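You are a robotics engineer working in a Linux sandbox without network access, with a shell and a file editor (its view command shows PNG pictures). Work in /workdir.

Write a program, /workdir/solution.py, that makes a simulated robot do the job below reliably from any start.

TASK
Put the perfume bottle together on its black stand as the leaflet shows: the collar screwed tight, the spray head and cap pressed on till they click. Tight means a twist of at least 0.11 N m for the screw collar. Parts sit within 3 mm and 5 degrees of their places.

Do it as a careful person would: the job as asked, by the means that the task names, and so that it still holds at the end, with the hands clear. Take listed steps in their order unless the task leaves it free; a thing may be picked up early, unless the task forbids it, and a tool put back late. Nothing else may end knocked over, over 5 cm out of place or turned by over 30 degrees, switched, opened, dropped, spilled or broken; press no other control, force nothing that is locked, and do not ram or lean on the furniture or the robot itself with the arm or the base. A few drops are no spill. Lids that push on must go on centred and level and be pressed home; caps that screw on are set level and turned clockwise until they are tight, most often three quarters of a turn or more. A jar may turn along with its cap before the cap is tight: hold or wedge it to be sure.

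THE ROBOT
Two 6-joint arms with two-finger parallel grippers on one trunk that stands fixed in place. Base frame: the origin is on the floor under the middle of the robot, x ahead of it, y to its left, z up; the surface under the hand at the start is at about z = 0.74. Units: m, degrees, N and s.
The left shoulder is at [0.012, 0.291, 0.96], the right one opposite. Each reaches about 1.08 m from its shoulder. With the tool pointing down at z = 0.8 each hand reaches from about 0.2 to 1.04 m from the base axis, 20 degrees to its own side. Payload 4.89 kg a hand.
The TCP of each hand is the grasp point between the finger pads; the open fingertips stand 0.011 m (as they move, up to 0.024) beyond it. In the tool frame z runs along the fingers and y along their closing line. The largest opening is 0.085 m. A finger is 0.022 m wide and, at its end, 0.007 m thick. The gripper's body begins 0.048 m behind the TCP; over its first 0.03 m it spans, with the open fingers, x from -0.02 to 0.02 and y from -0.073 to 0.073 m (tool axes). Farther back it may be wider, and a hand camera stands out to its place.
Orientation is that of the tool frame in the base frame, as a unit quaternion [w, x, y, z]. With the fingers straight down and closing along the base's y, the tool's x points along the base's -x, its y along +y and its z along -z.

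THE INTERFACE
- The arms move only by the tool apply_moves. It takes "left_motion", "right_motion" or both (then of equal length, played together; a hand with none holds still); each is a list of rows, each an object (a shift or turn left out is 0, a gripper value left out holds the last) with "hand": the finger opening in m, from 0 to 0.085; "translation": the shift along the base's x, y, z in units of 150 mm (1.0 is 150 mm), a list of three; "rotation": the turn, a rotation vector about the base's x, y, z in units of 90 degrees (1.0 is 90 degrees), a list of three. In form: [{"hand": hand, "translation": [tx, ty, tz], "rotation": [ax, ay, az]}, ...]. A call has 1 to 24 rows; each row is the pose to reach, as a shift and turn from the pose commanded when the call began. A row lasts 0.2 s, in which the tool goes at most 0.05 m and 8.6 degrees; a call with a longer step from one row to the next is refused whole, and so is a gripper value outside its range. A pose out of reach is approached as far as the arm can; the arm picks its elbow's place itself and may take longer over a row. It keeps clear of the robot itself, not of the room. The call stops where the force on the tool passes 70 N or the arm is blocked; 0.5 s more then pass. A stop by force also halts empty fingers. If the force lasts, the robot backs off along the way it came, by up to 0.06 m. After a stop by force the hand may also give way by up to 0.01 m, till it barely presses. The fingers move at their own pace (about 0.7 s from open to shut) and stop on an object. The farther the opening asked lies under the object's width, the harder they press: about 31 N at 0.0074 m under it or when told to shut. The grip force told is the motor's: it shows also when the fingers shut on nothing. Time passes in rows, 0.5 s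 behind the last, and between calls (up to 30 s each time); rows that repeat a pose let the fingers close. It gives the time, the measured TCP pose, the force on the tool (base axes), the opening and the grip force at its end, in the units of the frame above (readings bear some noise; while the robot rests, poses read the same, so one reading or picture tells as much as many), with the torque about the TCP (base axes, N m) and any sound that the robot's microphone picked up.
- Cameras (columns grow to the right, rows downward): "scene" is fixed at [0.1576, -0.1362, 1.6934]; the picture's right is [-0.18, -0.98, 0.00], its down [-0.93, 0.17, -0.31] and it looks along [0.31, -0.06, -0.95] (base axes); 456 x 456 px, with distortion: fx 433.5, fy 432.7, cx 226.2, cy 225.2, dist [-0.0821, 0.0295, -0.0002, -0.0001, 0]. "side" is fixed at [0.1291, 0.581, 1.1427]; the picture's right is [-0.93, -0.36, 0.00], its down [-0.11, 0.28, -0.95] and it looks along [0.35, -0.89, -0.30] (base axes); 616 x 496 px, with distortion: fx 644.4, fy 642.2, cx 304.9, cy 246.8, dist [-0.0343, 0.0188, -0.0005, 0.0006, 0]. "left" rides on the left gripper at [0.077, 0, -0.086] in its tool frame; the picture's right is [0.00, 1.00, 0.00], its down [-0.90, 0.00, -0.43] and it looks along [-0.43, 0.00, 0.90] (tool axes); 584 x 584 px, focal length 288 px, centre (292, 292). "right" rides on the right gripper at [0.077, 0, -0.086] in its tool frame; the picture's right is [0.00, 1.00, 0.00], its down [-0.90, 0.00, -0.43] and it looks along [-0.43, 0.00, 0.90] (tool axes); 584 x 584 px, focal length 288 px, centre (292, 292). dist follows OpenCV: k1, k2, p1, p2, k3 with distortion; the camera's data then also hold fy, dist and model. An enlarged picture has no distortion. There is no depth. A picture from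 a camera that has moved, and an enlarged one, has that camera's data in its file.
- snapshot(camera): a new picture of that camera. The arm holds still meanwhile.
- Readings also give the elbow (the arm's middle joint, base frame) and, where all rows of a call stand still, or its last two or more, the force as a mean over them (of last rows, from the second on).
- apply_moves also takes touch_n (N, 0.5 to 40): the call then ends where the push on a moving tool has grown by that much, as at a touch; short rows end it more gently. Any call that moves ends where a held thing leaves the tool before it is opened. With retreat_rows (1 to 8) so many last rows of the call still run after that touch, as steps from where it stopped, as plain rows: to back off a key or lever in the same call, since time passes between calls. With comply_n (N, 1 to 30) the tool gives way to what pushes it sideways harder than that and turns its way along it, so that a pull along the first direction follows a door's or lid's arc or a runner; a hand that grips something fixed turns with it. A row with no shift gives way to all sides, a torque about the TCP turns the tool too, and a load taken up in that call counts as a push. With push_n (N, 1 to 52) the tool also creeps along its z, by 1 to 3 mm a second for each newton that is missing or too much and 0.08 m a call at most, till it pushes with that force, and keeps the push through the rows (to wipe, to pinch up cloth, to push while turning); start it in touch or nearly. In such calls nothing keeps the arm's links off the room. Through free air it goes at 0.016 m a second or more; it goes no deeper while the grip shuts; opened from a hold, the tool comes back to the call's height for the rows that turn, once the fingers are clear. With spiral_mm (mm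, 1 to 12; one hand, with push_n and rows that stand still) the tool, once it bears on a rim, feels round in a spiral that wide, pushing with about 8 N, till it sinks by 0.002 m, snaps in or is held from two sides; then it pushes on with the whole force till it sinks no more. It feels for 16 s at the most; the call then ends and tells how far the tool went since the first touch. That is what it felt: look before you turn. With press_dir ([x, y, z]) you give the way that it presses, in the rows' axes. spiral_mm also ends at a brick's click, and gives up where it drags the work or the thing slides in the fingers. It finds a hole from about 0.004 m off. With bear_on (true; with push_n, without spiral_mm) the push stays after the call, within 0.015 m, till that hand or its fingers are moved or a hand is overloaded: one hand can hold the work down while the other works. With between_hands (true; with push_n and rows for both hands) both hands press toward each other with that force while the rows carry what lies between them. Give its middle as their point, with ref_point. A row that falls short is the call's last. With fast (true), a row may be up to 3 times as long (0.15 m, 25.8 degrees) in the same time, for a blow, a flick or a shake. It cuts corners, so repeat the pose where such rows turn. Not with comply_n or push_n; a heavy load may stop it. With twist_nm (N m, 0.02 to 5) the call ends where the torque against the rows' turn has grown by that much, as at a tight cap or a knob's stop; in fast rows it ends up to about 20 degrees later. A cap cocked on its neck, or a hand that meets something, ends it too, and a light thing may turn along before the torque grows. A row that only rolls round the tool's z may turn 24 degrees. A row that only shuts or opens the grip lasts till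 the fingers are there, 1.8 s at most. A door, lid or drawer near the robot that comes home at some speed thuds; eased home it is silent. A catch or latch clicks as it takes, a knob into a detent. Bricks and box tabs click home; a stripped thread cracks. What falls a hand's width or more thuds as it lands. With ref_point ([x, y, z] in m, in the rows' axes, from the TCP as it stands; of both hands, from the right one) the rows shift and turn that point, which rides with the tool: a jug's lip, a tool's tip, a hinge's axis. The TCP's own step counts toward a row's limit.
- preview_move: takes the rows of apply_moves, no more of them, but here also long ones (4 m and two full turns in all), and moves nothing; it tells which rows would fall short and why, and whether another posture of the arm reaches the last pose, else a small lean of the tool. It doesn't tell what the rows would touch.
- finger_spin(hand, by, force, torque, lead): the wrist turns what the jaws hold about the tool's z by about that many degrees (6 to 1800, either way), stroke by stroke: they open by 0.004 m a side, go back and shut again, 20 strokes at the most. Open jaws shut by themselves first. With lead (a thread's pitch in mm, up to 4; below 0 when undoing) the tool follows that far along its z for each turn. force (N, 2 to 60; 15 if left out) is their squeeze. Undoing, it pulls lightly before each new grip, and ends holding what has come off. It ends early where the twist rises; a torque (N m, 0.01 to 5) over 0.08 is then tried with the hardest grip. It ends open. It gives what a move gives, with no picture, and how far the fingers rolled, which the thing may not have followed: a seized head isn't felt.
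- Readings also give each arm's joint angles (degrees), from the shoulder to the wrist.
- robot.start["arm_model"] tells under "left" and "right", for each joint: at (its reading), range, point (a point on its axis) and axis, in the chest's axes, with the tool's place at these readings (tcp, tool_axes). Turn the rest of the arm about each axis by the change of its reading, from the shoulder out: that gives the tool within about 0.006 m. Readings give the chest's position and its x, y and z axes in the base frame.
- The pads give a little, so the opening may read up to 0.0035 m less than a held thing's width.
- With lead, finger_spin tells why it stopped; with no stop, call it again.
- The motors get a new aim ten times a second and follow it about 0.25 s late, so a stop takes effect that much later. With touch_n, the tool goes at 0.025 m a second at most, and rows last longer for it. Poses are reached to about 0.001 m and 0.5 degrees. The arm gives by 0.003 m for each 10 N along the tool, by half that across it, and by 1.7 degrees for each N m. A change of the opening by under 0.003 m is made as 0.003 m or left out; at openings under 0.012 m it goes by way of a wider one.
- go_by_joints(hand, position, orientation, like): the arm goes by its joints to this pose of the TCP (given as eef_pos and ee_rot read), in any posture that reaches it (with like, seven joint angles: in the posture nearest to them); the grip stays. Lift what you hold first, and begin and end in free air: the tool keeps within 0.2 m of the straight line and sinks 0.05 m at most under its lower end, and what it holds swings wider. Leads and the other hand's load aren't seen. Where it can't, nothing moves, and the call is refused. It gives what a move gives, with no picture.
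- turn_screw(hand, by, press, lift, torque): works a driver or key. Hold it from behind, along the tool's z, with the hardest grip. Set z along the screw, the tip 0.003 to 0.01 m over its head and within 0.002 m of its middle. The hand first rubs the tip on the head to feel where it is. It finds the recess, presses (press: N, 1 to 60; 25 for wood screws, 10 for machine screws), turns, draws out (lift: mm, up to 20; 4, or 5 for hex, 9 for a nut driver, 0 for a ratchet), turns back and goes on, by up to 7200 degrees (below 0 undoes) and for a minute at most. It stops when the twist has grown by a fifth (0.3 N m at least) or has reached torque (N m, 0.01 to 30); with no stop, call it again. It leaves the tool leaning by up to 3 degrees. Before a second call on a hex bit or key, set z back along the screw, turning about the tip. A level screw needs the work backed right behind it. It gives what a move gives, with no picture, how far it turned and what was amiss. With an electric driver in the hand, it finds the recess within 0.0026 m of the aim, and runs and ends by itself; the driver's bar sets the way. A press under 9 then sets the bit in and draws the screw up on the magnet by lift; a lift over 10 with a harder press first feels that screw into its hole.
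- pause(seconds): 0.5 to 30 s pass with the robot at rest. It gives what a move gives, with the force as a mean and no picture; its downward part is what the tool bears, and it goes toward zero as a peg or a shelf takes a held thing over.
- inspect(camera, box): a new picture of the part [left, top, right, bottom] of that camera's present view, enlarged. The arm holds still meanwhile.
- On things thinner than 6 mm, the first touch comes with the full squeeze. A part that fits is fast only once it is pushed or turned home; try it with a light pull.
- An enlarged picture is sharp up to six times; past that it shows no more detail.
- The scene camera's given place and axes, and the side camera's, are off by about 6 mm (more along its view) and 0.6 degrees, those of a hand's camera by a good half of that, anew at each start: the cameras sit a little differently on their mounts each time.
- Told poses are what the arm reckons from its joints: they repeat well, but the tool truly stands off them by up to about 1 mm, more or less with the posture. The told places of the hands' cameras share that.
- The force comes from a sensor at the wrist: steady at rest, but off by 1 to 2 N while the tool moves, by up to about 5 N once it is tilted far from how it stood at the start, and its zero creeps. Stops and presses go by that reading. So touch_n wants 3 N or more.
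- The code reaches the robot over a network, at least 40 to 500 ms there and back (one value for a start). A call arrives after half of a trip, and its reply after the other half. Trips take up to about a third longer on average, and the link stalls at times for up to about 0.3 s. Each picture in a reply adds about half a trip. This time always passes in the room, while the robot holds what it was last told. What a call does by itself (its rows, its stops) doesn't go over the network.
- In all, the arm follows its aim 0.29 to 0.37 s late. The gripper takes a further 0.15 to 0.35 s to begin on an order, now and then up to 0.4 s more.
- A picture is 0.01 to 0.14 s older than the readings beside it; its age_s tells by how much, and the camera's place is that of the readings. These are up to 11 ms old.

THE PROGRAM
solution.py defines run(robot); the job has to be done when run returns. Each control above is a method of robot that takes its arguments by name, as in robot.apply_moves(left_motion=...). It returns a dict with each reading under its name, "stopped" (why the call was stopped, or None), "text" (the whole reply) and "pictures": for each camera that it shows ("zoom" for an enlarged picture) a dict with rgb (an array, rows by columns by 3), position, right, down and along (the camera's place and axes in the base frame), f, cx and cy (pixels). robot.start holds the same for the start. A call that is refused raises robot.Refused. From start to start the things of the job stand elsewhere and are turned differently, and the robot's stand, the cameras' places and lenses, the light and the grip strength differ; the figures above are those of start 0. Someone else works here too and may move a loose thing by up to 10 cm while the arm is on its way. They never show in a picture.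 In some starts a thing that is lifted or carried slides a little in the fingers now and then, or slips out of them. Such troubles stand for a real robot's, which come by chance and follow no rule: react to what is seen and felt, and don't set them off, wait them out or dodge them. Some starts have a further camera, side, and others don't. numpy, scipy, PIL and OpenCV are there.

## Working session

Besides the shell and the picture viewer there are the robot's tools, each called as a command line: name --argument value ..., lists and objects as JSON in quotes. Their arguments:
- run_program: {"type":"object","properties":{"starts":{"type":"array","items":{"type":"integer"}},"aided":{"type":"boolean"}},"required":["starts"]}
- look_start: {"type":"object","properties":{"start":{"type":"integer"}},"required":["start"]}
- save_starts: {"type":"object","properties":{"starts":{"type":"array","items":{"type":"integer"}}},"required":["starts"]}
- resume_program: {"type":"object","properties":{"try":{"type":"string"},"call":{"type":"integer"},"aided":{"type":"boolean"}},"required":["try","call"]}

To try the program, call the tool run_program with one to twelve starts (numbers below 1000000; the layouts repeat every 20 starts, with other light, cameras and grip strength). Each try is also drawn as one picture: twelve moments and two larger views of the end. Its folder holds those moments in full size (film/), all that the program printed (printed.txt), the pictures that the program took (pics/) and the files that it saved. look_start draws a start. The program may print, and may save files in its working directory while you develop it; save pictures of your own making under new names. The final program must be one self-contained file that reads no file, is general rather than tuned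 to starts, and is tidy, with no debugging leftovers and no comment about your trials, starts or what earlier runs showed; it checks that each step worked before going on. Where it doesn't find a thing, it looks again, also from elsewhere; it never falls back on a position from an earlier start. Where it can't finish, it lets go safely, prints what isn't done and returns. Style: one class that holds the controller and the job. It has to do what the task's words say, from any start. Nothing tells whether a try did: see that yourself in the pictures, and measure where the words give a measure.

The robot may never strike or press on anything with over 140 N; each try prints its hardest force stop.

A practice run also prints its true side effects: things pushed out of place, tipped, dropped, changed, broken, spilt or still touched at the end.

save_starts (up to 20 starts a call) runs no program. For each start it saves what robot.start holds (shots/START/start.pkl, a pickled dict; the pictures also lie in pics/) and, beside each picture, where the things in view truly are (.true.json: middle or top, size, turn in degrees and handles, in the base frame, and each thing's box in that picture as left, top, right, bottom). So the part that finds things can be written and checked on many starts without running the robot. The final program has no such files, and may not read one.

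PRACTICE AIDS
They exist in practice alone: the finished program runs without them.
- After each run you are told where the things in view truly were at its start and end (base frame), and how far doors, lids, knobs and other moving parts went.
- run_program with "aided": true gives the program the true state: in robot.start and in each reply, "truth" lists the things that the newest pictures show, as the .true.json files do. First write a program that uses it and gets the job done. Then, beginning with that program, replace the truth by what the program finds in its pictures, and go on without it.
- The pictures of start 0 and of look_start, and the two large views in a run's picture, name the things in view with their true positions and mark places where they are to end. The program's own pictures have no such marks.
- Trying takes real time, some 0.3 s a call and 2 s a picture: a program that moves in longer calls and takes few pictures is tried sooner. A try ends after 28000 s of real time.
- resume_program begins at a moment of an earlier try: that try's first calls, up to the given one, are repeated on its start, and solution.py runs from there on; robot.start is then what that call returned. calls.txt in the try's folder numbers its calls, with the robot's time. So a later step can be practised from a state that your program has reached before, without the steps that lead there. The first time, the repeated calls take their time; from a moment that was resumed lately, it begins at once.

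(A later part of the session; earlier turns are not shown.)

View /tmp/a.png

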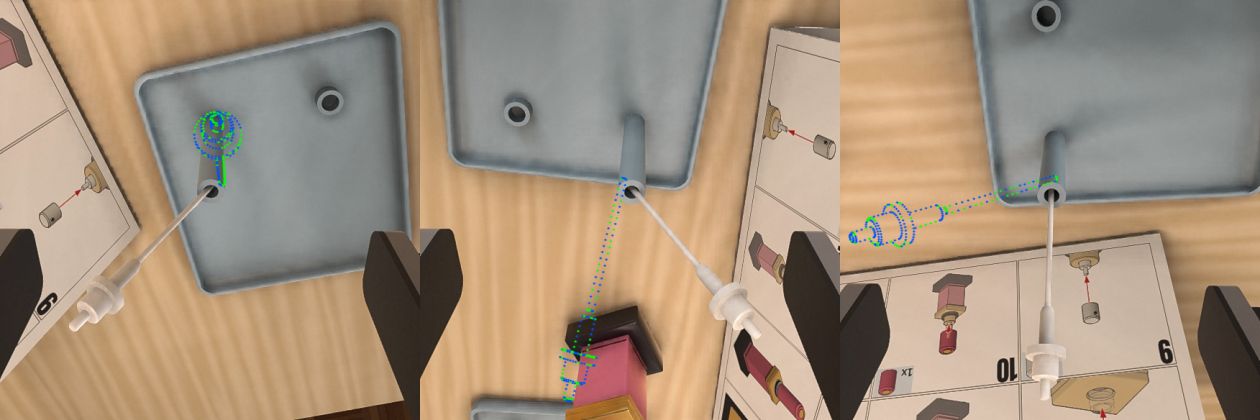

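```bash
cd /workdir/dev && ls && wc -l p1_vision.py p2_ctrl.py p3_debug.py && cat mk && cat p1_vision.py
```

```text
base0.py
cal0_left.pkl
cal0_right.pkl
ds.py
e1.py
e2.py
e3.py
e4.py
ed.py
geo.py
geo2.py
h_drop.py
h_scatter.py
h_slip.py
lg
mk
mkres.py
mont.py
odd.py
off.py
p1_v016.py
p1_v024.py
p1_vision.py
p2_ctrl.py
p2_old.py
p2_v016.py
p2_v024.py
p3_debug.py
show.py
sm
st.py
t1.py
t10.py
t11.py
t12.py
t13.py
t14.py
t15.py
t16.py
t17.py
t18.py
t19.py
t2.py
t20.py
t3.py
t4.py
t5.py
t6.py
t7.py
t8.py
t9.py
vis0.py
x1.py
x2.py
  595 p1_vision.py
  689 p2_ctrl.py
   82 p3_debug.py
 1366 total
#!/bin/bash
# mk dev|final
cd /workdir/dev
if [ "$1" = final ]; then cat p1_vision.py p2_ctrl.py | grep -v '# dev$' > ../solution.py; else cat p1_vision.py p2_ctrl.py p3_debug.py $2 > ../solution.py; fi
python -m py_compile ../solution.py && wc -l ../solution.py
"""Puts the refillable perfume bottle together on its stand.

Lengths are in mm and angles in degrees; they are converted at the robot's interface.
A pose is a 4 x 4 matrix. A part's frame has its origin in the middle of its foot, z up.
A hand's frame has its origin at the TCP and equals the base's axes when the fingers
point down and close along y, so its camera is on the -x side.
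"""
import functools
import itertools
from collections import namedtuple
from types import SimpleNamespace

import cv2
import numpy as np
from numpy.linalg import inv, norm
from scipy.optimize import least_squares
from scipy.spatial import KDTree
from scipy.spatial.transform import Rotation

# Oblongs: how much longer than wide each half is, and the radius where the corners' rounding begins.
OBLONGS = {"tray": (10, 70), "sheet": (61.5, 140), "rails": (15, 14)}

# Each thing is made of sections (radius, height) swept round a circle, a square or an oblong.
# A third figure marks a corner that does not show as a clean edge.
SECTIONS = {
    "leaflet": [("sheet", [(0, 0), (148.5, 0), (148.5, 100, 0), (0, 100)])],
    "tray": [("tray", [(0, 0), (85, 0, 0), (85, 13), (81, 13.5), (81, 4, 0), (0, 4)])],
    "rails": [("rails", [(0, 0), (15, 0), (15, 7), (0, 7)])],
    "ring": [("round", [(0, 0), (8, 0), (8, 9), (0, 9)])],
    "holder": [("round", [(3.5, 0, 0), (7.7, 0), (7.7, 90), (3.5, 90, 0)])],
    "snag": [("round", [(0, 0), (7, 0), (7, 10), (0, 10)])],
    "stand": [("square", [(0, 0), (33, 0, 0), (32.7, 18.6), (31.5, 20, 0), (18.45, 20),
                          (17.25, 18.3), (17.3, 8, 0), (0, 8)])],
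    "flask": [("square", [(0, 0), (17, 1), (17, 71), (0, 72)]),
              ("round", [(5.5, 71.9), (8.15, 71.9), (8.15, 88.3, 0), (7.67, 89), (6.24, 89),
                         (5.5, 88.1)])],
    "sleeve": [("square", [(17.5, 1.3), (19.5, 0, 0), (21.45, 1.3), (21.45, 58.7),
                           (19.5, 60, 0), (17.5, 58.7)])],
    "plate": [("square", [(22, 4, 0), (22, 1), (24.6, 0), (24.6, 4.2), (24.6, 9.5),
                          (24.2, 10.8), (12, 11, 0), (12, 4, 0)]),
              ("round", [(9.5, 4), (8.6, 4.7), (8.6, 10), (9.57, 11), (20, 11, 0), (20, 4, 0)])],
    "seal": [("round", [(3.3, 0), (4.5, 0), (5.2, 0.8), (5.2, 6), (8, 6), (8, 11), (4.15, 11),
                        (3.3, 9.85)])],
    "pump": [("round", [(0, 0), (1.4, 1), (1.4, 66), (3, 69), (3, 84), (7.75, 84), (7.75, 87),
                        (5, 87), (5, 94.4), (4.4, 95), (1.83, 95), (1.83, 101.3), (1.3, 102),
                        (0, 102)])],
    "collar": [("round", [(8.56, 0.8), (9.4, 0), (12.25, 0), (12.3, 18.2), (11.5, 19),
                          (5.35, 19), (5.35, 17.2), (8.56, 17.2, 0)])],
    "band": [("round", [(12.95, 0.9), (13.75, 0), (17.85, 0), (17.85, 6), (16.85, 7),
                        (13.75, 7), (12.95, 6.2)])],
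    "head": [("round", [(0, 6), (2.1, 6, 0), (2.1, 0.9), (3, 0), (6.47, 0), (6.47, 12.2),
                        (5.67, 13), (0, 13)])],
    "cap": [("round", [(0, 35), (12.9, 35, 0), (12.9, 1.2), (14, 0), (16.9, 0), (16.9, 36.5),
                       (13.9, 39.5), (8.95, 39.75), (0, 39.75)])],
}

# Height of each part's foot over the table in the finished bottle, in the leaflet's order.
SEAT = {"stand": 0, "flask": 8.3, "sleeve": 20, "plate": 76.5, "seal": 91.3, "pump": 18.3,
        "collar": 88.2, "band": 87.5, "head": 113.2, "cap": 95.3}

# Parts that are the same either way up.
REVERSIBLE = ("sleeve", "band")

# Lowest and highest hue, saturation and brightness of the parts.
COLOURS = {"flask": ((-180, 0, 90), (180, 0.4, 256)), "sleeve": ((-40, 0.25, 40), (15, 1, 256)),
           "plate": ((-180, 0, 80), (180, 1, 256)), "seal": ((-15, 0.5, 40), (18, 1, 256)),
           "pump": ((-180, 0, 100), (180, 0.33, 256)), "collar": ((20, 0.1, 70), (75, 1, 256)),
           "band": ((-180, 0, 0), (180, 0.42, 140)), "head": ((-180, 0, 100), (180, 0.33, 256)),
           "cap": ((-40, 0.15, 50), (25, 1, 256))}

# The hand's pose, the part's width between the pads and the opening on the way in.
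Grasp = namedtuple("Grasp", "pose width opening")


def frame(position=(0, 0, 0), turn=(0, 0, 0)):
    """The pose with this position and rotation vector."""
    pose = np.eye(4)
    pose[:3, :3] = cv2.Rodrigues(np.radians(np.asarray(turn, float)))[0]
    pose[:3, 3] = position
    return pose


def level(position, yaw=0):
    return frame(position, (0, 0, yaw))


def raised(pose, height):
    return frame((0, 0, height)) @ pose


def at_height(pose, z):
    return raised(pose, z - pose[2, 3])


def carry(pose, points):
    return np.asarray(points) @ pose[:3, :3].T + pose[:3, 3]


def turn_of(pose):
    return Rotation.from_matrix(pose[:3, :3]).as_rotvec(degrees=True)


def coordinates(pose):
    """Position, yaw and the turn that remains, as one vector."""
    return np.r_[pose[:3, 3], yaw_of(pose), turn_of(level((0, 0, 0), -yaw_of(pose)) @ pose)]


def blend(start, end, share):
    """A pose between two. Its yaw never goes by way of a half turn, where the wrist's range ends."""
    mixed = coordinates(start) * (1 - share) + coordinates(end) * share
    return level(mixed[:3], mixed[3]) @ frame(turn=mixed[4:])


def rows_for(start, poses):
    """The poses as the robot's rows."""
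    return [{"translation": ((pose - start)[:3, 3] / 150).tolist(),
             "rotation": (turn_of(pose @ inv(start)) / 90).tolist()} for pose in poses]


def yaw_of(pose):
    return np.degrees(np.arctan2(-pose[0, 1], pose[1, 1]))


def pitch_of(pose):
    return np.degrees(np.arctan2(pose[0, 2], pose[2, 2]))


def tilt_of(pose):
    return np.degrees(np.arccos(np.clip(pose[2, 2], -1, 1)))


def wrap(angle, period=360):
    return (angle + period / 2) % period - period / 2


def is_round(name):
    return SECTIONS[name][0][0] == "round"


def size_of(name):
    """Half width and height."""
    return np.max([corner[:2] for _, section in SECTIONS[name] for corner in section], axis=0)


def span_of(name):
    """How far a part reaches from its middle."""
    radius, height = size_of(name)
    return np.hypot(radius * (1 if is_round(name) else 1.4), height / 2)


def flank_of(name):
    """Points 0.25 mm apart on the stretch of a part's axis where it is widest."""
    heights = [corner[1] for corner in SECTIONS[name][0][1] if corner[0] > size_of(name)[0] - 0.3]
    return np.arange(min(heights), max(heights) + 0.1, 0.25)[:, None] * (0, 0, 1)


def finger_reach(opening):
    """How far the fingertips stand beyond the TCP."""
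    return np.interp(opening, [0, 13, 25, 36, 50, 66, 85], [24, 24.4, 23.8, 23, 21, 17.5, 11])


def sweep(kind, radius):
    """Points and tangents of one loop of edge, as complex numbers."""
    if kind == "round":
        ring = np.exp(2j * np.pi * np.linspace(0, 1, int(16 + 3 * radius), endpoint=False))
        return ring * radius, ring * 1j
    span = 0.8 if kind in OBLONGS else 0.9
    side = radius * (1 + 1j * np.linspace(-span, span, min(24, int(6 + radius * 0.8))))
    quarters = np.repeat(1j ** np.arange(4), len(side))
    points = np.tile(side, 4) * quarters
    if kind in OBLONGS:
        points += points.real * OBLONGS[kind][0] / radius
    return points, quarters * 1j


@functools.lru_cache(maxsize=None)
def distance_maps(name):
    """Signed distance from each section, in cells of 0.1 mm with a border of 15 mm."""
    maps = []
    for kind, section in SECTIONS[name]:
        corners = np.int32([(round(c[0] * 10), round(c[1] * 10) + 150) for c in section])
        solid = cv2.fillPoly(np.zeros(corners.max(0)[::-1] + 150, np.uint8), [corners], 1)
        outer, inner = (cv2.distanceTransform(m, cv2.DIST_L2, 5) for m in (1 - solid, solid))
        maps.append((kind, (outer - inner) / 10))
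    return maps


def distance(name, pose, points):
    """Signed distance of points from a thing; true up to 15 mm."""
    x, y, z = np.moveaxis(carry(inv(pose), points), -1, 0)
    nearest = np.inf
    for kind, cells in distance_maps(name):
        if kind == "round":
            radius = np.hypot(x, y)
        elif kind == "square":
            radius = np.maximum(abs(x), abs(y))
        else:
            longer, core = OBLONGS[kind]
            radius = core + np.hypot((abs(x) - core - longer).clip(0), (abs(y) - core).clip(0))
        rows = np.clip(z * 10 + 150.5, 0, cells.shape[0] - 1).astype(int)
        columns = np.clip(radius * 10 + 0.5, 0, cells.shape[1] - 1).astype(int)
        nearest = np.minimum(nearest, cells[rows, columns])
    return nearest


def clearance(name, pose, points):
    """Distance of points from a thing; a tray's floor is left out and the leaflet given a berth."""
    if name == "tray":
        points = points.clip((-np.inf, -np.inf, 10))
    return distance(name, pose, points) - 5 * (name == "leaflet")


def edges_of(name, eye):
    """Points and tangents of a thing's edges and of its flanks seen from eye, in its frame."""
    points, tangents = [], []
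    for kind, section in SECTIONS[name]:
        for corner, following in zip(section, section[1:] + section[:1]):
            if len(corner) > 2 or corner[0] == 0:
                continue
            radius, z = corner
            loop, along = sweep(kind, radius)
            points.append(np.c_[loop.real, loop.imag, np.full(len(loop), z)])
            tangents.append(np.c_[along.real, along.imag, np.zeros(len(loop))])
            rise = abs(following[1] - z)
            if len(following) > 2 or abs(following[0] - radius) > 0.2 or rise < 3.5:
                continue
            if kind == "round":
                half = np.arccos(min(1, radius / max(np.hypot(*eye[:2]), 1e-6)))
                feet = radius * np.exp(1j * (np.arctan2(eye[1], eye[0]) + np.array([half, -half])))
            else:
                feet = radius * (1 + 1j) * 1j ** np.arange(4)
            heights = np.linspace(z, following[1], int(4 + rise * 0.3))[1:-1]
            points.append([(foot.real, foot.imag, h) for foot in feet for h in heights])
            tangents.append([(0, 0, 1)] * len(points[-1]))
    return np.vstack(points), np.vstack(tangents)


def make_view(picture, table=0):
    """A picture without distortion, with its camera's told pose over the table."""
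    f, cx, cy = picture["f"], picture["cx"], picture["cy"]
    lens = np.array([[f, 0, cx], [0, picture.get("fy", f), cy], [0, 0, 1]], float)
    rgb = np.ascontiguousarray(picture["rgb"], np.uint8)
    if picture.get("dist") is not None:
        rgb = cv2.undistort(rgb, lens, np.array(picture["dist"], float))
    axes = Rotation.from_matrix(np.c_[picture["right"], picture["down"], picture["along"]])
    camera = frame(np.array(picture["position"]) * 1000 - (0, 0, table),
                   axes.as_rotvec(degrees=True))
    return {"rgb": rgb, "smooth": cv2.GaussianBlur(np.float32(rgb), (0, 0), 0.8), "lens": lens,
            "camera": camera, "fields": {}}


def project(view, points):
    seen = carry(inv(view["camera"]), points) @ view["lens"].T
    return seen[..., :2] / np.maximum(seen[..., 2:], 1)


def pixel_size(view, point):
    return max(carry(inv(view["camera"]), point)[2], 1) / view["lens"][0, 0]


def plane_map(view, origin, axes):
    """Homography from a grid with this origin and these two steps to the picture."""
    to_camera = inv(view["camera"])
    return view["lens"] @ np.c_[to_camera[:3, :3] @ axes, carry(to_camera, origin)]


def in_picture(view, pose, points, tangents):
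    """Pixels and edge normals of a thing's edge points."""
    pixels = project(view, carry(pose, points))
    along = project(view, carry(pose, points + tangents * 0.1)) - pixels
    along /= norm(along, axis=1, keepdims=True) + 1e-12
    return pixels, along[:, ::-1] * (1, -1)


def outline(view, model, pose):
    """The edge points and tangents of a model that the view can show.

    A model lists (name, pose in the model, counts); what does not count only hides.
    """
    eye = carry(inv(pose), view["camera"][:3, 3])
    points, tangents = [], []
    for name, place, counts in model:
        if counts:
            own_points, own_tangents = edges_of(name, carry(inv(place), eye))
            points.append(carry(place, own_points))
            tangents.append(own_tangents @ place[:3, :3].T)
    points, tangents = np.vstack(points), np.vstack(tangents)
    rays = (eye - points) / norm(eye - points, axis=1, keepdims=True)
    steps = points[:, None] + rays[:, None] * np.geomspace(0.35, 170, 50)[:, None]
    hidden = np.zeros(steps.shape[:2], bool)
    for name, place, _ in model:
        hidden |= distance(name, place, steps) < -0.15
    if "hand" in view:
        steps = carry(inv(view["hand"]) @ pose, steps)
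        beyond = abs(steps[..., 1]) - view["opening"] / 2
        hidden |= ((abs(steps[..., 0]) < 11.3) & (beyond > -0.25) & (beyond < 15)
                   & (steps[..., 2] > -finger_reach(view["opening"]) - 0.5))
        if view["load"] and view["load"][0] != model[0][0]:
            hidden |= distance(*view["load"], steps) < 1
    shown = ~hidden.any(1)
    return points[shown], tangents[shown]


def edge_field(view, shrink):
    """For twelve directions, how clearly each pixel lies on an edge across that direction."""
    if shrink not in view["fields"]:
        image = cv2.resize(np.float32(view["rgb"]), None, fx=1 / shrink, fy=1 / shrink,
                           interpolation=cv2.INTER_AREA)
        gx, gy = cv2.Scharr(image, -1, 1, 0) / 32, cv2.Scharr(image, -1, 0, 1) / 32
        xx, yy, xy = (gx * gx).sum(2), (gy * gy).sum(2), (gx * gy).sum(2)
        total = xx + yy + cv2.GaussianBlur(xx + yy, (0, 0), 2) / 2 + 1 + image.mean(2) / 12
        angles = np.float32(np.arange(12) * np.pi / 6)
        view["fields"][shrink] = [((xx - yy) * np.cos(a) + 2 * xy * np.sin(a)) / total
                                  for a in angles]
    return view["fields"][shrink]


def search(view, model, guess, reach, step, axes=np.eye(3)[:, :2]):
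    """The best (score, pose) among shifts of the guess in a plane."""
    points, tangents = outline(view, model, guess)
    if len(points) < 12:
        return 0, guess
    some = np.linspace(0, len(points) - 1, min(len(points), 120)).astype(int)
    _, normals = in_picture(view, guess, points[some], tangents[some])
    points = carry(guess, points[some])
    pixel = pixel_size(view, points.mean(0))
    step = max(step, 0.7 * pixel)
    shrink = max(1, int(step / pixel + 0.3))
    field, count = edge_field(view, shrink), int(np.ceil(reach / step))
    to_small = np.array([[1, 0, (1 - shrink) / 2], [0, 1, (1 - shrink) / 2], [0, 0, shrink]])
    grid = to_small @ plane_map(view, points[0], axes * step)
    origins = carry(inv(view["camera"]), points - axes.sum(1) * count * step)
    directions = np.round(np.arctan2(normals[:, 1], normals[:, 0]) * 12 / np.pi).astype(int) % 12
    scores = 0
    for origin, direction in zip(origins @ (to_small @ view["lens"]).T, directions):
        grid[:, 2] = origin
        scores += cv2.warpPerspective(field[direction], grid, (2 * count + 1,) * 2,
                                      flags=cv2.INTER_LINEAR | cv2.WARP_INVERSE_MAP)
    _, best, _, cell = cv2.minMaxLoc(scores)
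    return best / len(points), frame(axes @ (np.array(cell) - count) * step) @ guess


def nearest_edges(view, pixels, normals, window):
    """How far along each normal the picture has an edge, and how clear it is."""
    offsets = np.arange(-window - 2, window + 2.1, 0.5)
    profile = 0
    for aside in range(-2, 3):
        start = pixels + aside * normals[:, ::-1] * (1, -1)
        line = np.float32(start[:, None] + offsets[:, None] * normals[:, None])
        profile += cv2.remap(view["smooth"], line, None, cv2.INTER_LINEAR,
                             borderMode=cv2.BORDER_REPLICATE) / 5
    slope = norm(profile[:, 2:] - profile[:, :-2], axis=2)
    slope /= np.sqrt(0.2 + profile.mean((1, 2))[:, None] / 150)
    before, here, after = slope[:, :-2], slope[:, 1:-1], slope[:, 2:]
    within = ((pixels > 2) & (pixels < np.array(view["rgb"].shape[1::-1]) - 3)).all(1)
    peak = (here > before) & (here >= after) & (here > 1.3) & within[:, None]
    places = offsets[2:-2] + peak * (before - after) / np.minimum(before - 2 * here + after, -1e-6) / 4
    clarity = peak * here / (here + 4)
    pick = np.arange(len(pixels)), (clarity * np.exp(-(places / window) ** 2)).argmax(1)
    return places[pick], clarity[pick]


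def refine(views, model, poses, slack, start):
    """Finds the values for which the model best lies on the edges, and gives (score, values).

    poses(values) lists the model's pose in each view; slack holds the values' likely sizes,
    and start is how far off the edges may be at first.
    """
    values, stiffness = np.zeros(len(slack)), np.diag(1 / np.array(slack, float) ** 2)
    for stage, share in enumerate((1, 1, 0.7, 0.5, 0.35, 0.25, 0, 0)):
        present = poses(values)
        nudged = zip(*(poses(values + small) for small in np.eye(len(slack)) / 100))
        if stage in (0, 3):
            outlines = [outline(view, model, pose) for view, pose in zip(views, present)]
        matrix, pull, score = stiffness.copy(), -stiffness @ values, 0
        for view, pose, others, (points, tangents) in zip(views, present, nudged, outlines):
            if len(points) < 12:
                continue
            pixel = pixel_size(view, carry(pose, points.mean(0)))
            window = max(1.5, 0.2 / pixel, share * start / pixel)
            pixels, normals = in_picture(view, pose, points, tangents)
            offsets, clarity = nearest_edges(view, pixels, normals, window)
            weights = clarity / (1 + (1.5 * offsets / window) ** 2) ** 2 / window ** 2
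            rates = np.array([((project(view, carry(other, points)) - pixels) * normals).sum(1)
                              for other in others]) * 100
            matrix += rates * weights @ rates.T
            pull += rates * weights @ offsets
            score += np.mean(clarity * np.exp(-(offsets / window) ** 4)) / len(views)
        values = values + np.linalg.solve(matrix, pull)
    return score, values


def fit(views, model, pose, slack, pivot=None, start=0.8):
    """Fits a pose to the views; slack holds the likely shifts and turns in the pivot's axes."""
    pivot = frame(pose[:3, 3]) if pivot is None else pivot
    local = inv(pivot) @ pose

    def poses(values):
        return [pivot @ frame(values[:3], values[3:]) @ local] * len(views)

    score, values = refine(views, model, poses, slack, start)
    return score, poses(values)[0]


def alone(name):
    """The model of one thing."""
    return [(name, np.eye(4), True)]


def stacked(name, built, counting=()):
    """The model of the bottle as built so far, in the frame of its part name."""
    return alone(name) + [(other, frame((0, 0, SEAT[other] - SEAT[name])), other in counting)
                          for other in built if other != name]


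def match(view, model, guesses, reach, slack=None, pivot=None):
    """Searches round each guess, fits the likeliest and lists (score, pose), the best first."""
    step = max(0.3, reach / 30)
    if slack is None:
        turns = not all(is_round(name) for name, _, counts in model if counts)
        slack = (min(3, reach), min(3, reach), 0.01, 0.01, 0.01, 5 if turns else 0.01)
    rough = best_first(search(view, model, guess, reach, step) for guess in guesses)
    return best_first(fit([view], model, pose, slack, pivot, 2.5 * step) for _, pose in rough[:8])


def best_first(candidates):
    return sorted(candidates, key=lambda candidate: -candidate[0])


def spun(name, pose, spread=45, step=6):
    """The pose turned both ways about its own axis, as far as that shows on the thing."""
    yaws = [0] if is_round(name) else np.arange(-spread, spread + 1, step)
    return [pose @ level((0, 0, 0), yaw) for yaw in yaws]


def middle_of(name, pose):
    return carry(pose, (0, 0, size_of(name)[1] / 2))


def lowest_of(name, pose):
    return carry(pose, edges_of(name, (0, 0, 0))[0])[:, 2].min()


def resting(name, turn, point):
    """The pose with this turn that lies on a level surface through the point, centred over it."""
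    return frame(np.subtract(point, (*middle_of(name, turn)[:2], lowest_of(name, turn)))) @ turn


def attitudes(name):
    """Turns that cover the ways in which a part can come to lie."""
    tilts = range(5, 116, 5) if name == "pump" else range(0, 91 if name in REVERSIBLE else 181, 10)
    return [turn for tilt in tilts
            for yaw in np.linspace(0, 360, 2 + int(360 * np.sin(np.radians(tilt)) / tilts.step))[1:]
            for turn in spun(name, level((0, 0, 0), yaw) @ frame(turn=(0, tilt, 0)), 40, 10)]


def identify(views, name, point):
    """The (score, pose) for how a part lies near the point that best suits all the views."""
    model, reach = alone(name), span_of(name) / 2 + 15

    def best_fit(poses):
        """Poses that hang in the air or sink into the floor count for less."""
        fits = [fit(views, model, pose, (4, 4, 4, 8, 8, 8), frame(point), reach / 10)
                for pose in poses]
        return max(fits, key=lambda one: one[0] - abs(lowest_of(name, one[1]) - point[2]) / 70)

    guesses = [resting(name, turn, point) for turn in attitudes(name)]
    score, pose = best_fit(pose for view in views
                           for _, pose in match(view, model, guesses, reach, (3, 3, 1, 5, 5, 5)))
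    # It may be propped up on something, and its two ends look much alike.
    rays = [view["camera"][:3, 3] - point for view in views]
    lifts = [frame()] + [frame(ray / norm(ray) * nearer) for ray in rays for nearer in (4, 9, 15)]
    reverse = frame(2 * flank_of(name).mean(0), (180, 0, 0))
    for _ in range(3):
        score, pose = best_fit([lift @ pose @ end for lift in lifts for end in (frame(), reverse)])
    if name in REVERSIBLE and tilt_of(pose) > 90:
        pose = pose @ reverse
    return score * any(has_colour(view, name, pose) for view in views), pose


def oddities(view, things, spot, size):
    """Points round the spot with sharp edges that no known thing explains, the plainest first."""
    slopes = [cv2.Scharr(view["smooth"], -1, *order) for order in ((1, 0), (0, 1))]
    sharp = norm(np.concatenate(slopes, axis=2), axis=2) > 1.8 * (view["smooth"].mean(2) + 30)
    rows, columns = np.nonzero(sharp)
    eye, axes = view["camera"][:3, 3], view["camera"][:3, :3]
    rays = np.c_[columns, rows, np.ones(len(rows))] @ (axes @ inv(view["lens"])).T
    rays = eye + rays[:, None] / rays[:, None, 2:] * (np.arange(1, 140, 4) - eye[2])[:, None]
    rays = rays[abs(rays[:, 0] - spot).max(1) < 135]
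    for name, pose in things:
        shadow = 5 * (rays[..., 2] < 3)
        rays = rays[(clearance(name, pose, rays) > 4.5 + shadow).all(1)]
    points, found = rays[:, 2], []
    while len(points):
        counts = KDTree(points).query_ball_point(points, size + 3, return_length=True)
        if counts.max() < 4 * size:
            break
        near = norm(points - points[counts.argmax()], axis=1) < 1.2 * size + 5
        found.append(points[near].mean(0))
        points = points[~near]
    return found


def has_colour(view, name, pose):
    radius, height = size_of(name)
    points = np.mgrid[-radius:radius:25j, -radius:radius:25j, max(0, height - 18):height:12j]
    points = points.reshape(3, -1).T
    pixels = project(view, carry(pose, points[distance(name, np.eye(4), points) < -0.5]))
    colours = cv2.remap(view["smooth"], np.float32(pixels[None]), None, cv2.INTER_LINEAR)
    hue, *rest = cv2.cvtColor(np.median(colours, axis=1, keepdims=True), cv2.COLOR_RGB2HSV)[0, 0]
    return all(low <= value <= high for low, high, value in zip(*COLOURS[name], (wrap(hue), *rest)))


def hand_points(opening):
    """Points on the outside of the fingers, the gripper's body, the wrist and the camera."""
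    tip, gap = -finger_reach(opening), opening / 2
    heights = np.r_[tip:48:4, 48:200:12]
    outer = np.interp(heights, [tip, tip + 7, tip + 35, 36, 110, 130],
                      [gap + 7.5, gap + 14, gap + 20, 72, 72, 45])
    deep = np.interp(heights, [tip + 35, 36, 76, 80], [11, 20, 20, 42])
    points = [(x * half, side * y, z) for z, wide, half in zip(heights, outer, deep)
              for x in np.linspace(-1, 1, 5) for side in (1, -1)
              for y in np.linspace(gap * (z < 48), wide, 5)]
    return np.vstack([points, np.mgrid[-100:-55:5j, -22:22:5j, 68:108:3j].reshape(3, -1).T])


def landing(name, held):
    """The pose at the origin in which a held part can be set down without much lean of the hand."""
    return resting(name, frame(turn=(0, 90 * round((pitch_of(held) + 24) / 90), 0)), (0, 0, 0))


def regrips(name, pose):
    """Lists (merit, grasp) for ways to take a part as it lies, the best first.

    It counts most how nearly upright the part can then be set down, and next how much of it
    is between the pads and how little it has to be dropped.
    """
    flank, floor = flank_of(name), lowest_of(name, pose)
    holds = [(0, 2 * size_of(name)[0])]
    if name == "band":
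        holds += [(-12.6, 10), (12.6, 10)]
    spins = np.arange(0, 360, 90)
    if is_round(name):
        spins = np.arange(0, 360, 30) + np.degrees(np.arctan2(pose[2, 1], pose[2, 0]))
    plans = []
    for (aside, width), spin, pitch in itertools.product(holds, spins, range(-180, 180, 15)):
        part = pose @ level((0, 0, 0), spin)
        centred = part @ frame(flank.mean(0) + (0, aside, 0), (0, pitch, 0))
        if tilt_of(centred) > 40 or abs(yaw_of(centred)) > 110 or aside and pitch % 180:
            continue
        landed = landing(name, inv(centred) @ part)
        reach = finger_reach(width)
        tips = list(itertools.product((-11, 11), (-width / 2 - 9, width / 2 + 9), [-reach]))
        for along, beyond in itertools.product(range(-10, 11, 2), np.arange(-2, 16, 0.75)):
            grasp = centred @ frame((along, 0, reach - beyond))
            x, _, z = carry(inv(grasp) @ part, flank).T
            grip = np.minimum(11 - abs(x), z + reach).clip(0, 3).sum() / 12
            drop = max(0, 1 - carry(landed @ inv(part) @ grasp, tips)[:, 2].min())
            if grip > 1.2 and carry(grasp, tips)[:, 2].min() > floor + 0.7:
                merit = ((-abs(beyond) if aside else min(grip, 12)) - drop / 3 - abs(along) / 50
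                         - tilt_of(landed) / 6 - tilt_of(grasp) / 15)
                plans.append((merit, Grasp(grasp, width, width + (5 if aside else 10))))
    return best_first(plans)


def waiting(name):
    """The model of a part as it waits in its tray."""
    return alone(name) + [("holder", frame((0, 0, -6)), True)] * (name == "pump")


def solve_mount(views, sightings, told, stand):
    """The score, the camera's pose on the hand and the stand's pose that best explain the views.

    The sightings are the stand's poses as each view shows it by itself.
    """
    corners = list(itertools.product((-25, 25), (-25, 25), [19]))

    def unpack(x):
        return told @ frame(x[:3], x[3:6]), stand @ level((x[6], x[7], 0), x[8])

    def poses(x):
        mount, place = unpack(x)
        return [view["camera"] @ inv(view["hand"] @ mount) @ place for view in views]

    def misfit(x):
        errors = [0.3 * x / (4, 4, 6, 0.5, 0.5, 0.5, 30, 30, 10)]
        for view, pose, seen in zip(views, poses(x), sightings):
            pixels = project(view, carry(pose, corners)) - project(view, carry(seen, corners))
            errors.append(pixels.ravel() * pixel_size(view, pose[:3, 3]))
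        return np.concatenate(errors)

    rough = least_squares(misfit, np.zeros(9), loss="soft_l1", f_scale=0.3).x
    score, fine = refine(views, alone("stand"), lambda x: poses(rough + x),
                         (1, 1, 1, 0.2, 0.2, 0.2, 1, 1, 0.5), 1)
    return score, *unpack(rough + fine)
```

```bash
cd /workdir/dev && sed -n 1,360p p2_ctrl.py
```

```text
HANDS = {"left": 1, "right": -1}
TABLE = 740
TABLE_FRONT = 200
THREAD_PITCH = 2
TIGHT = 0.11

# tray: where the part waits; rest: its foot's height there; tips and width: the fingertips'
# height over its foot and its width there; onto: the part that guides it; proud: how far over
# its seat it stops before it is screwed or pressed.
PARTS = {
    "flask": SimpleNamespace(tray="left", rest=4, tips=42, width=34, onto="stand", proud=0),
    "sleeve": SimpleNamespace(tray="left", rest=4, tips=30, width=43, onto="flask", proud=0),
    "plate": SimpleNamespace(tray="right", rest=11, tips=1, width=49.5, onto="flask", proud=0),
    "seal": SimpleNamespace(tray="left", rest=7, tips=6.7, width=16, onto="flask", proud=0),
    "pump": SimpleNamespace(tray="left", rest=10, tips=87.8, width=10, onto="seal", proud=0),
    "collar": SimpleNamespace(tray="right", rest=4, tips=4, width=24.5, onto="pump", proud=6),
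    "band": SimpleNamespace(tray="right", rest=4, tips=1, width=35.8, onto="collar", proud=0),
    "head": SimpleNamespace(tray="right", rest=4, tips=1.5, width=13, onto="pump", proud=6),
    "cap": SimpleNamespace(tray="right", rest=4, tips=14, width=34, onto="collar", proud=1),
}

# What the trays have under some of the parts.
RESTS = {"plate": "rails", "seal": "ring", "pump": "holder"}


class BottleAssembler:
    """Works with one hand at a time while the other waits at the side."""

    def __init__(self, robot):
        self.robot = robot
        self.state = robot.start
        self.lens, self.mount = {}, {}
        for hand in HANDS:
            self.switch_to(hand)
            view = make_view(robot.start["pictures"][hand], TABLE)
            self.lens[hand], self.mount[hand] = view["lens"], inv(self.pose()) @ view["camera"]
        self.load = None
        self.load_width = 0
        self.clicked = False
        self.middle = None
        self.stand = None
        self.trays = {}
        self.fixtures = {}
        self.waiting = {}
        self.snags = []
        self.built = ["stand"]

    # Moving

    def switch_to(self, hand):
        self.hand = hand
        self.aim = self.pose()

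    def reading(self, name):
        return self.state[f"{self.hand}_{name}"]

    def pose(self):
        w, x, y, z = self.reading("ee_rot")
        turn = Rotation.from_quat([x, y, z, w]) * Rotation.from_quat([0, 1, 0, 0])
        position = np.array(self.reading("eef_pos")) * 1000 - (0, 0, TABLE)
        return frame(position, turn.as_rotvec(degrees=True))

    def opening(self):
        return self.reading("opening") * 1000

    def holding(self):
        return self.load is not None and self.opening() > max(2, self.load_width - 2.5)

    def call(self, control, **arguments):
        reply = getattr(self.robot, control)(**arguments)
        self.state = {**self.state, **reply}
        heard = reply["text"].partition("heard:")[2]
        self.clicked |= "snap" in heard or "click" in heard
        return reply

    def move(self, *targets, opening=None, step=45, **options):
        """Goes through the targets and tells whether it got there without a stop."""
        path = [self.aim]
        for target in targets + targets[-1:] * ("touch_n" not in options):
            start = path[-1]
            change = coordinates(target) - coordinates(start)
            count = int(max(norm(change[:3]) / step, norm(change[3:]) / 7.5)) + 1
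            path += [blend(start, target, row / count) for row in range(1, count + 1)]
        for poses in np.array_split(path[1:], (len(path) + 22) // 24):
            start, end = self.aim, poses[-1]
            rows = rows_for(start, poses)
            if opening is not None:
                rows[0]["hand"] = min(opening, 85) / 1000
            reply = self.call("apply_moves", **{self.hand + "_motion": rows}, **options)
            stopped, reached = reply["stopped"] or "out of reach" in reply["text"], self.pose()
            if "push_n" in options:
                self.aim = at_height(reached if stopped else end,
                                     reached[2, 3] - 0.3 * self.reading("force")[2])
            elif stopped and "touch_n" in options:
                line, gone = (end - start)[:3, 3], (reached - start)[:3, 3]
                self.aim = blend(start, end, gone @ line / (line @ line + 1e-9))
            else:
                self.aim = reached if stopped else blend(end, reached, 0.15)
            if stopped:
                return False
        return True

    def reaches(self, *poses):
        """Whether the arm can come down through these poses."""
        rows = rows_for(self.aim, [raised(poses[0], 90), raised(poses[0], 30), *poses])
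        return "fall short" not in self.robot.preview_move(**{self.hand + "_motion": rows})["text"]

    def grip(self, opening):
        self.call("apply_moves", **{self.hand + "_motion": [{"hand": min(opening, 85) / 1000}]})

    def release(self):
        self.grip(self.opening() + 9)
        self.load = None

    def twist(self, axis, *angles, **options):
        """Turns about an upright axis through these angles, counted from where the hand is."""
        local = frame(-axis[:3, 3]) @ self.aim
        yaws = np.concatenate([np.linspace(start, end, int(abs(end - start) / 7.4) + 2)[1:]
                               for start, end in zip((0,) + angles, angles)])
        return self.move(*(level(axis[:3, 3], yaw) @ local for yaw in yaws), **options)

    def travel(self, target, opening=None):
        """Goes to the target by way of a height that clears the work."""
        now = self.pose()
        below = norm(self.load[1][:3, 3]) if self.load else 24
        height = max(max(self.top(), 112) + 20 + below, now[2, 3], target[2, 3])
        lift = at_height(now, min(height, now[2, 3] + 12)), at_height(now, height)
        if height > now[2, 3] + 3 and not self.move(*lift):
            return False
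        return self.move(at_height(target, height), target, opening=opening)

    def hover(self, name, pose):
        """Takes the open hand to a pose by the part, or as far over it as keeps it clear."""
        while self.room(pose, 85, name) < 5:
            pose = raised(pose, 10)
        self.travel(pose, opening=85)

    def park(self):
        self.travel(level(self.middle + (-50, 440 * HANDS[self.hand], 250)), opening=85)

    def use(self, hand):
        if hand != self.hand:
            self.park()
            self.switch_to(hand)

    def use_hand_for(self, point):
        """Changes hands if the point is well over on the other side."""
        if HANDS[self.hand] * (point[1] - self.middle[1]) < -110:
            self.use("left" if self.hand == "right" else "right")

    # What is known of the table

    def top(self):
        return max(SEAT[name] + size_of(name)[1] for name in self.built)

    def things(self, apart_from):
        """Lists (name, pose) of the known things."""
        things = [("tray", tray) for tray in self.trays.values()]
        things += [*self.waiting.items(), *self.fixtures.items(), *self.snags]
        things += [(name, raised(self.stand, SEAT[name])) for name in self.built]
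        return [thing for thing in things if thing[0] != apart_from]

    def room(self, pose, opening, apart_from):
        """How near a hand at this pose comes to the known things."""
        points = carry(pose, hand_points(opening))
        return min(clearance(*thing, points).min() for thing in self.things(apart_from))

    def floor_under(self, point):
        """The point of the table or of a tray's floor below this one."""
        inside = any(distance("tray", tray, (*point[:2], 2)) < 0 for tray in self.trays.values())
        return np.array((*point[:2], 4 * inside))

    def free_spots(self, apart_from):
        """Places on the table in front of the work, the one farthest from everything first."""
        return sorted((self.middle + (x, y, 0) for x in (-145, -95, -45) for y in (-70, 0, 70)),
                      key=lambda spot: max(size_of(name)[0] - norm(spot[:2] - place[:2, 3])
                                           for name, place in self.things(apart_from)))

    # Seeing

    def look(self, points, margin):
        """An enlarged view of these points from the hand's camera."""
        camera, lens = self.pose() @ self.mount[self.hand], self.lens[self.hand]
        wide, size = {"camera": camera, "lens": lens}, 2 * lens[0, 2]
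        pixels = project(wide, points)
        spare = margin / min(pixel_size(wide, point) for point in points)
        low, high = np.clip((pixels.min(0) - spare, pixels.max(0) + spare), 0, size)
        half = max(40, (high - low).max() / 2)
        centre = np.clip((low + high) / 2, half, size - half)
        box = [int(edge) for edge in (*(centre - half), *(centre + half))]
        view = make_view(self.call("inspect", camera=self.hand, box=box)["pictures"]["zoom"])
        view.update(camera=self.pose() @ self.mount[self.hand], hand=self.pose(),
                    opening=self.opening(), load=self.load)
        return view

    def look_at(self, name, pose):
        radius, height = size_of(name)
        return self.look(carry(pose, [(0, 0, 0), (0, 0, height)]), 1.4 * radius + 8)

    def close_up(self, name, pose):
        """A view of an upright part from just over the place where it would be gripped."""
        _, grasp = self.plan_grasp(name, pose)
        self.hover(name, at_height(grasp.pose, pose[2, 3] + size_of(name)[1] + 40))
        return self.look_at(name, pose)

    def overview(self, spot):
        self.hover(None, level(spot + (30, 0, 220)))
        return self.look([spot], 150)

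    def survey_table(self):
        """Finds the trays, the stand and the leaflet, moving the hands out of view if need be."""
        pictures = self.robot.start["pictures"]
        for _ in range(3):
            view, scores = make_view(pictures["scene"], TABLE), {}
            for hand, side in HANDS.items():
                guesses = [level((x, side * y - 40, 0), yaw) for x in (400, 720) for y in (170, 490)
                           for yaw in range(-180, 0, 4)]
                scores[hand], self.trays[hand] = match(view, alone("tray"), guesses, 165)[0]
            middle = sum(tray[:3, 3] for tray in self.trays.values()) / 2
            guesses = [level(middle + (x, y, 0), yaw) for x in (-50, 50) for y in (-50, 50)
                       for yaw in range(-45, 45, 5)]
            scores["stand"], self.stand = match(view, alone("stand"), guesses, 52)[0]
            if min(scores.values()) > 0.48:
                break
            for hand, side in HANDS.items():
                self.switch_to(hand)
                self.move(frame((-30, 110 * side, 0)) @ self.aim)
            pictures = self.call("snapshot", camera="scene")["pictures"]
        else:
            raise RuntimeError("the trays and the stand were not found")
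        self.middle = middle
        guesses = [level(middle + (200, 0, 132), yaw) @ frame(turn=(-120, 0, 0))
                   for yaw in range(-130, -49, 2)]
        score, leaflet = match(view, alone("leaflet"), guesses, 200)[0]
        if score > 0.48:
            self.fixtures["leaflet"] = leaflet

    def calibrate(self):
        """Finds how the camera sits on the hand by looking at the stand from several sides."""
        told, free = self.mount[self.hand], (9, 9, 9, 1, 1, 3)
        for _ in range(4):
            views, sightings = [], []
            for turn, ahead, height in ((0, 30, 180), (0, 0, 78), (70, 0, 78), (-70, 0, 78),
                                        (0, 32, 78)):
                target = level(self.stand[:3, 3], turn) @ frame((ahead, 0, height))
                (self.move if views else self.travel)(target, opening=85)
                reach, spread = (14, 2) if views else (45, 8)
                depth = 20 if len(views) < 3 else 6
                view = self.look(carry(self.stand, [(0, 0, 20)]), 45 + reach)
                ray = carry(self.stand, (0, 0, 19)) - view["camera"][:3, 3]
                guesses = [frame(ray / norm(ray) * farther) @ pose
                           for farther in range(-depth, depth + 1, 2)
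                           for pose in spun("stand", self.stand, spread, 2)]
                _, seen = match(view, alone("stand"), guesses, reach, free)[0]
                score, seen = fit([view], alone("stand"), seen, free)
                views.append(view)
                sightings.append(seen)
                agreement, mount, stand = solve_mount(views, sightings, told, self.stand)
                if score < 0.4 or agreement < 0.48:
                    break
                self.mount[self.hand], self.stand = mount, stand
            else:
                return
            self.search_bottle()
        raise RuntimeError(f"the {self.hand} camera could not be checked against the stand")

    def survey(self, outward=0):
        """Looks down on the hand's tray, or so far outward of it, and notes where the parts wait."""
        spot = self.trays[self.hand][:3, 3] + (0, outward * HANDS[self.hand], 0)
        view = self.overview(spot)
        for spread, reach in () if outward else ((4, 40), (30, 110)):
            guesses = spun("tray", self.trays[self.hand], spread, 2)
            score, tray = match(view, alone("tray"), guesses, reach)[0]
            if score > 0.4:
                self.trays[self.hand] = tray
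                break
        for name, part in PARTS.items():
            if part.tray != self.hand or name in self.built:
                continue
            guesses = [guess for x, y in itertools.product(range(-105, 106, 70), repeat=2)
                       for guess in spun(name, level(spot + (x, y, part.rest)))]
            found = [pose for score, pose in match(view, waiting(name), guesses, 36)
                     if score > 0.42 and has_colour(view, name, pose)]
            if found:
                self.waiting[name] = found[0]
            elif name in self.waiting and abs(self.waiting[name][:2, 3] - spot[:2]).max() < 110:
                del self.waiting[name]
        if "pump" in self.waiting:
            self.fixtures["holder"] = at_height(self.waiting["pump"], 4)
        return view

    def find(self, name):
        """Gives the pose of a waiting part, measured from close by."""
        part = PARTS[name]
        self.use(part.tray)
        for outward in (0, 170, 0):
            overview = self.survey(outward)
            if name not in self.waiting:
                continue
            pose = self.waiting[name]
            view, found = self.close_up(name, pose), []
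            for z in {part.rest, self.floor_under(pose[:3, 3])[2]}:
                score, seen = match(view, waiting(name), spun(name, at_height(pose, z), 3, 3), 8)[0]
                agreement = match(overview, waiting(name), [seen], 0.5)[0][0]
                found.append((score + agreement, score, seen))
            _, score, pose = best_first(found)[0]
            if score > 0.42:
                return pose
            del self.waiting[name]
        return self.trace(name, self.trays[part.tray][:3, 3])

    def trace(self, name, near):
        """Gives the pose of a stray part, however it lies."""
        if name in ("seal", "pump") and RESTS[name] in self.fixtures:
            # It may have fallen back into its place.
            self.use(PARTS[name].tray)
            rest = self.fixtures[RESTS[name]]
            home = at_height(rest, PARTS[name].rest)
            model = alone(name) + [(RESTS[name], inv(home) @ rest, False)]
            view = self.close_up(name, home)
            score, pose = match(view, model, [home], 12)[0]
            if score > 0.48 and has_colour(view, name, pose):
                return pose
        examined = []
        for point in self.suspects(name, near):
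            if sum(norm(point - earlier) < 15 for earlier in examined) < 2:
                examined.append(point)
                score, pose = self.examine(name, point)
                if score > 0.38:
                    return pose
        raise RuntimeError(f"the {name} was not found")

    def suspects(self, name, near):
        """Searches the table outward from a point and yields places where the part may lie."""
        spots = [self.middle + (x, y, 0) for x in (-110, 50) for y in range(-340, 341, 170)]
        for spot in [near * (1, 1, 0)] + sorted(spots, key=lambda spot: norm(spot - near)):
            self.use_hand_for(spot)
            points = oddities(self.overview(spot), self.things(name), spot, span_of(name))
            points = [point for point in points if point[0] > self.middle[0] - TABLE_FRONT]
            for point in sorted(points[:3], key=lambda point: norm((point - near)[:2])):
                yield self.floor_under(point)
        # It may also hang askew in the holder or on the bottle.
        if name == "pump" and "holder" in self.fixtures:
            yield carry(self.fixtures["holder"], (0, 0, 78))
        for height in (16, 8) if name == "flask" else (90, 80, 100):
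            yield carry(self.stand, (0, 0, height))

    def examine(self, name, point):
        """Looks at what may be the part from three sides; gives (score, pose) for how it lies."""
        self.use_hand_for(point)
        views = []
        for yaw, back in ((80, 40), (-80, 40), (0, 10)):
            self.hover(name, level(point, yaw) @ frame((-back, 0, 120)))
            views.append(self.look([point, middle_of(name, level(point))], span_of(name) + 23))
        return identify(views, name, point)

    def measure_load(self):
        """Sees how the part lies in the fingers and tells whether it is still there."""
```

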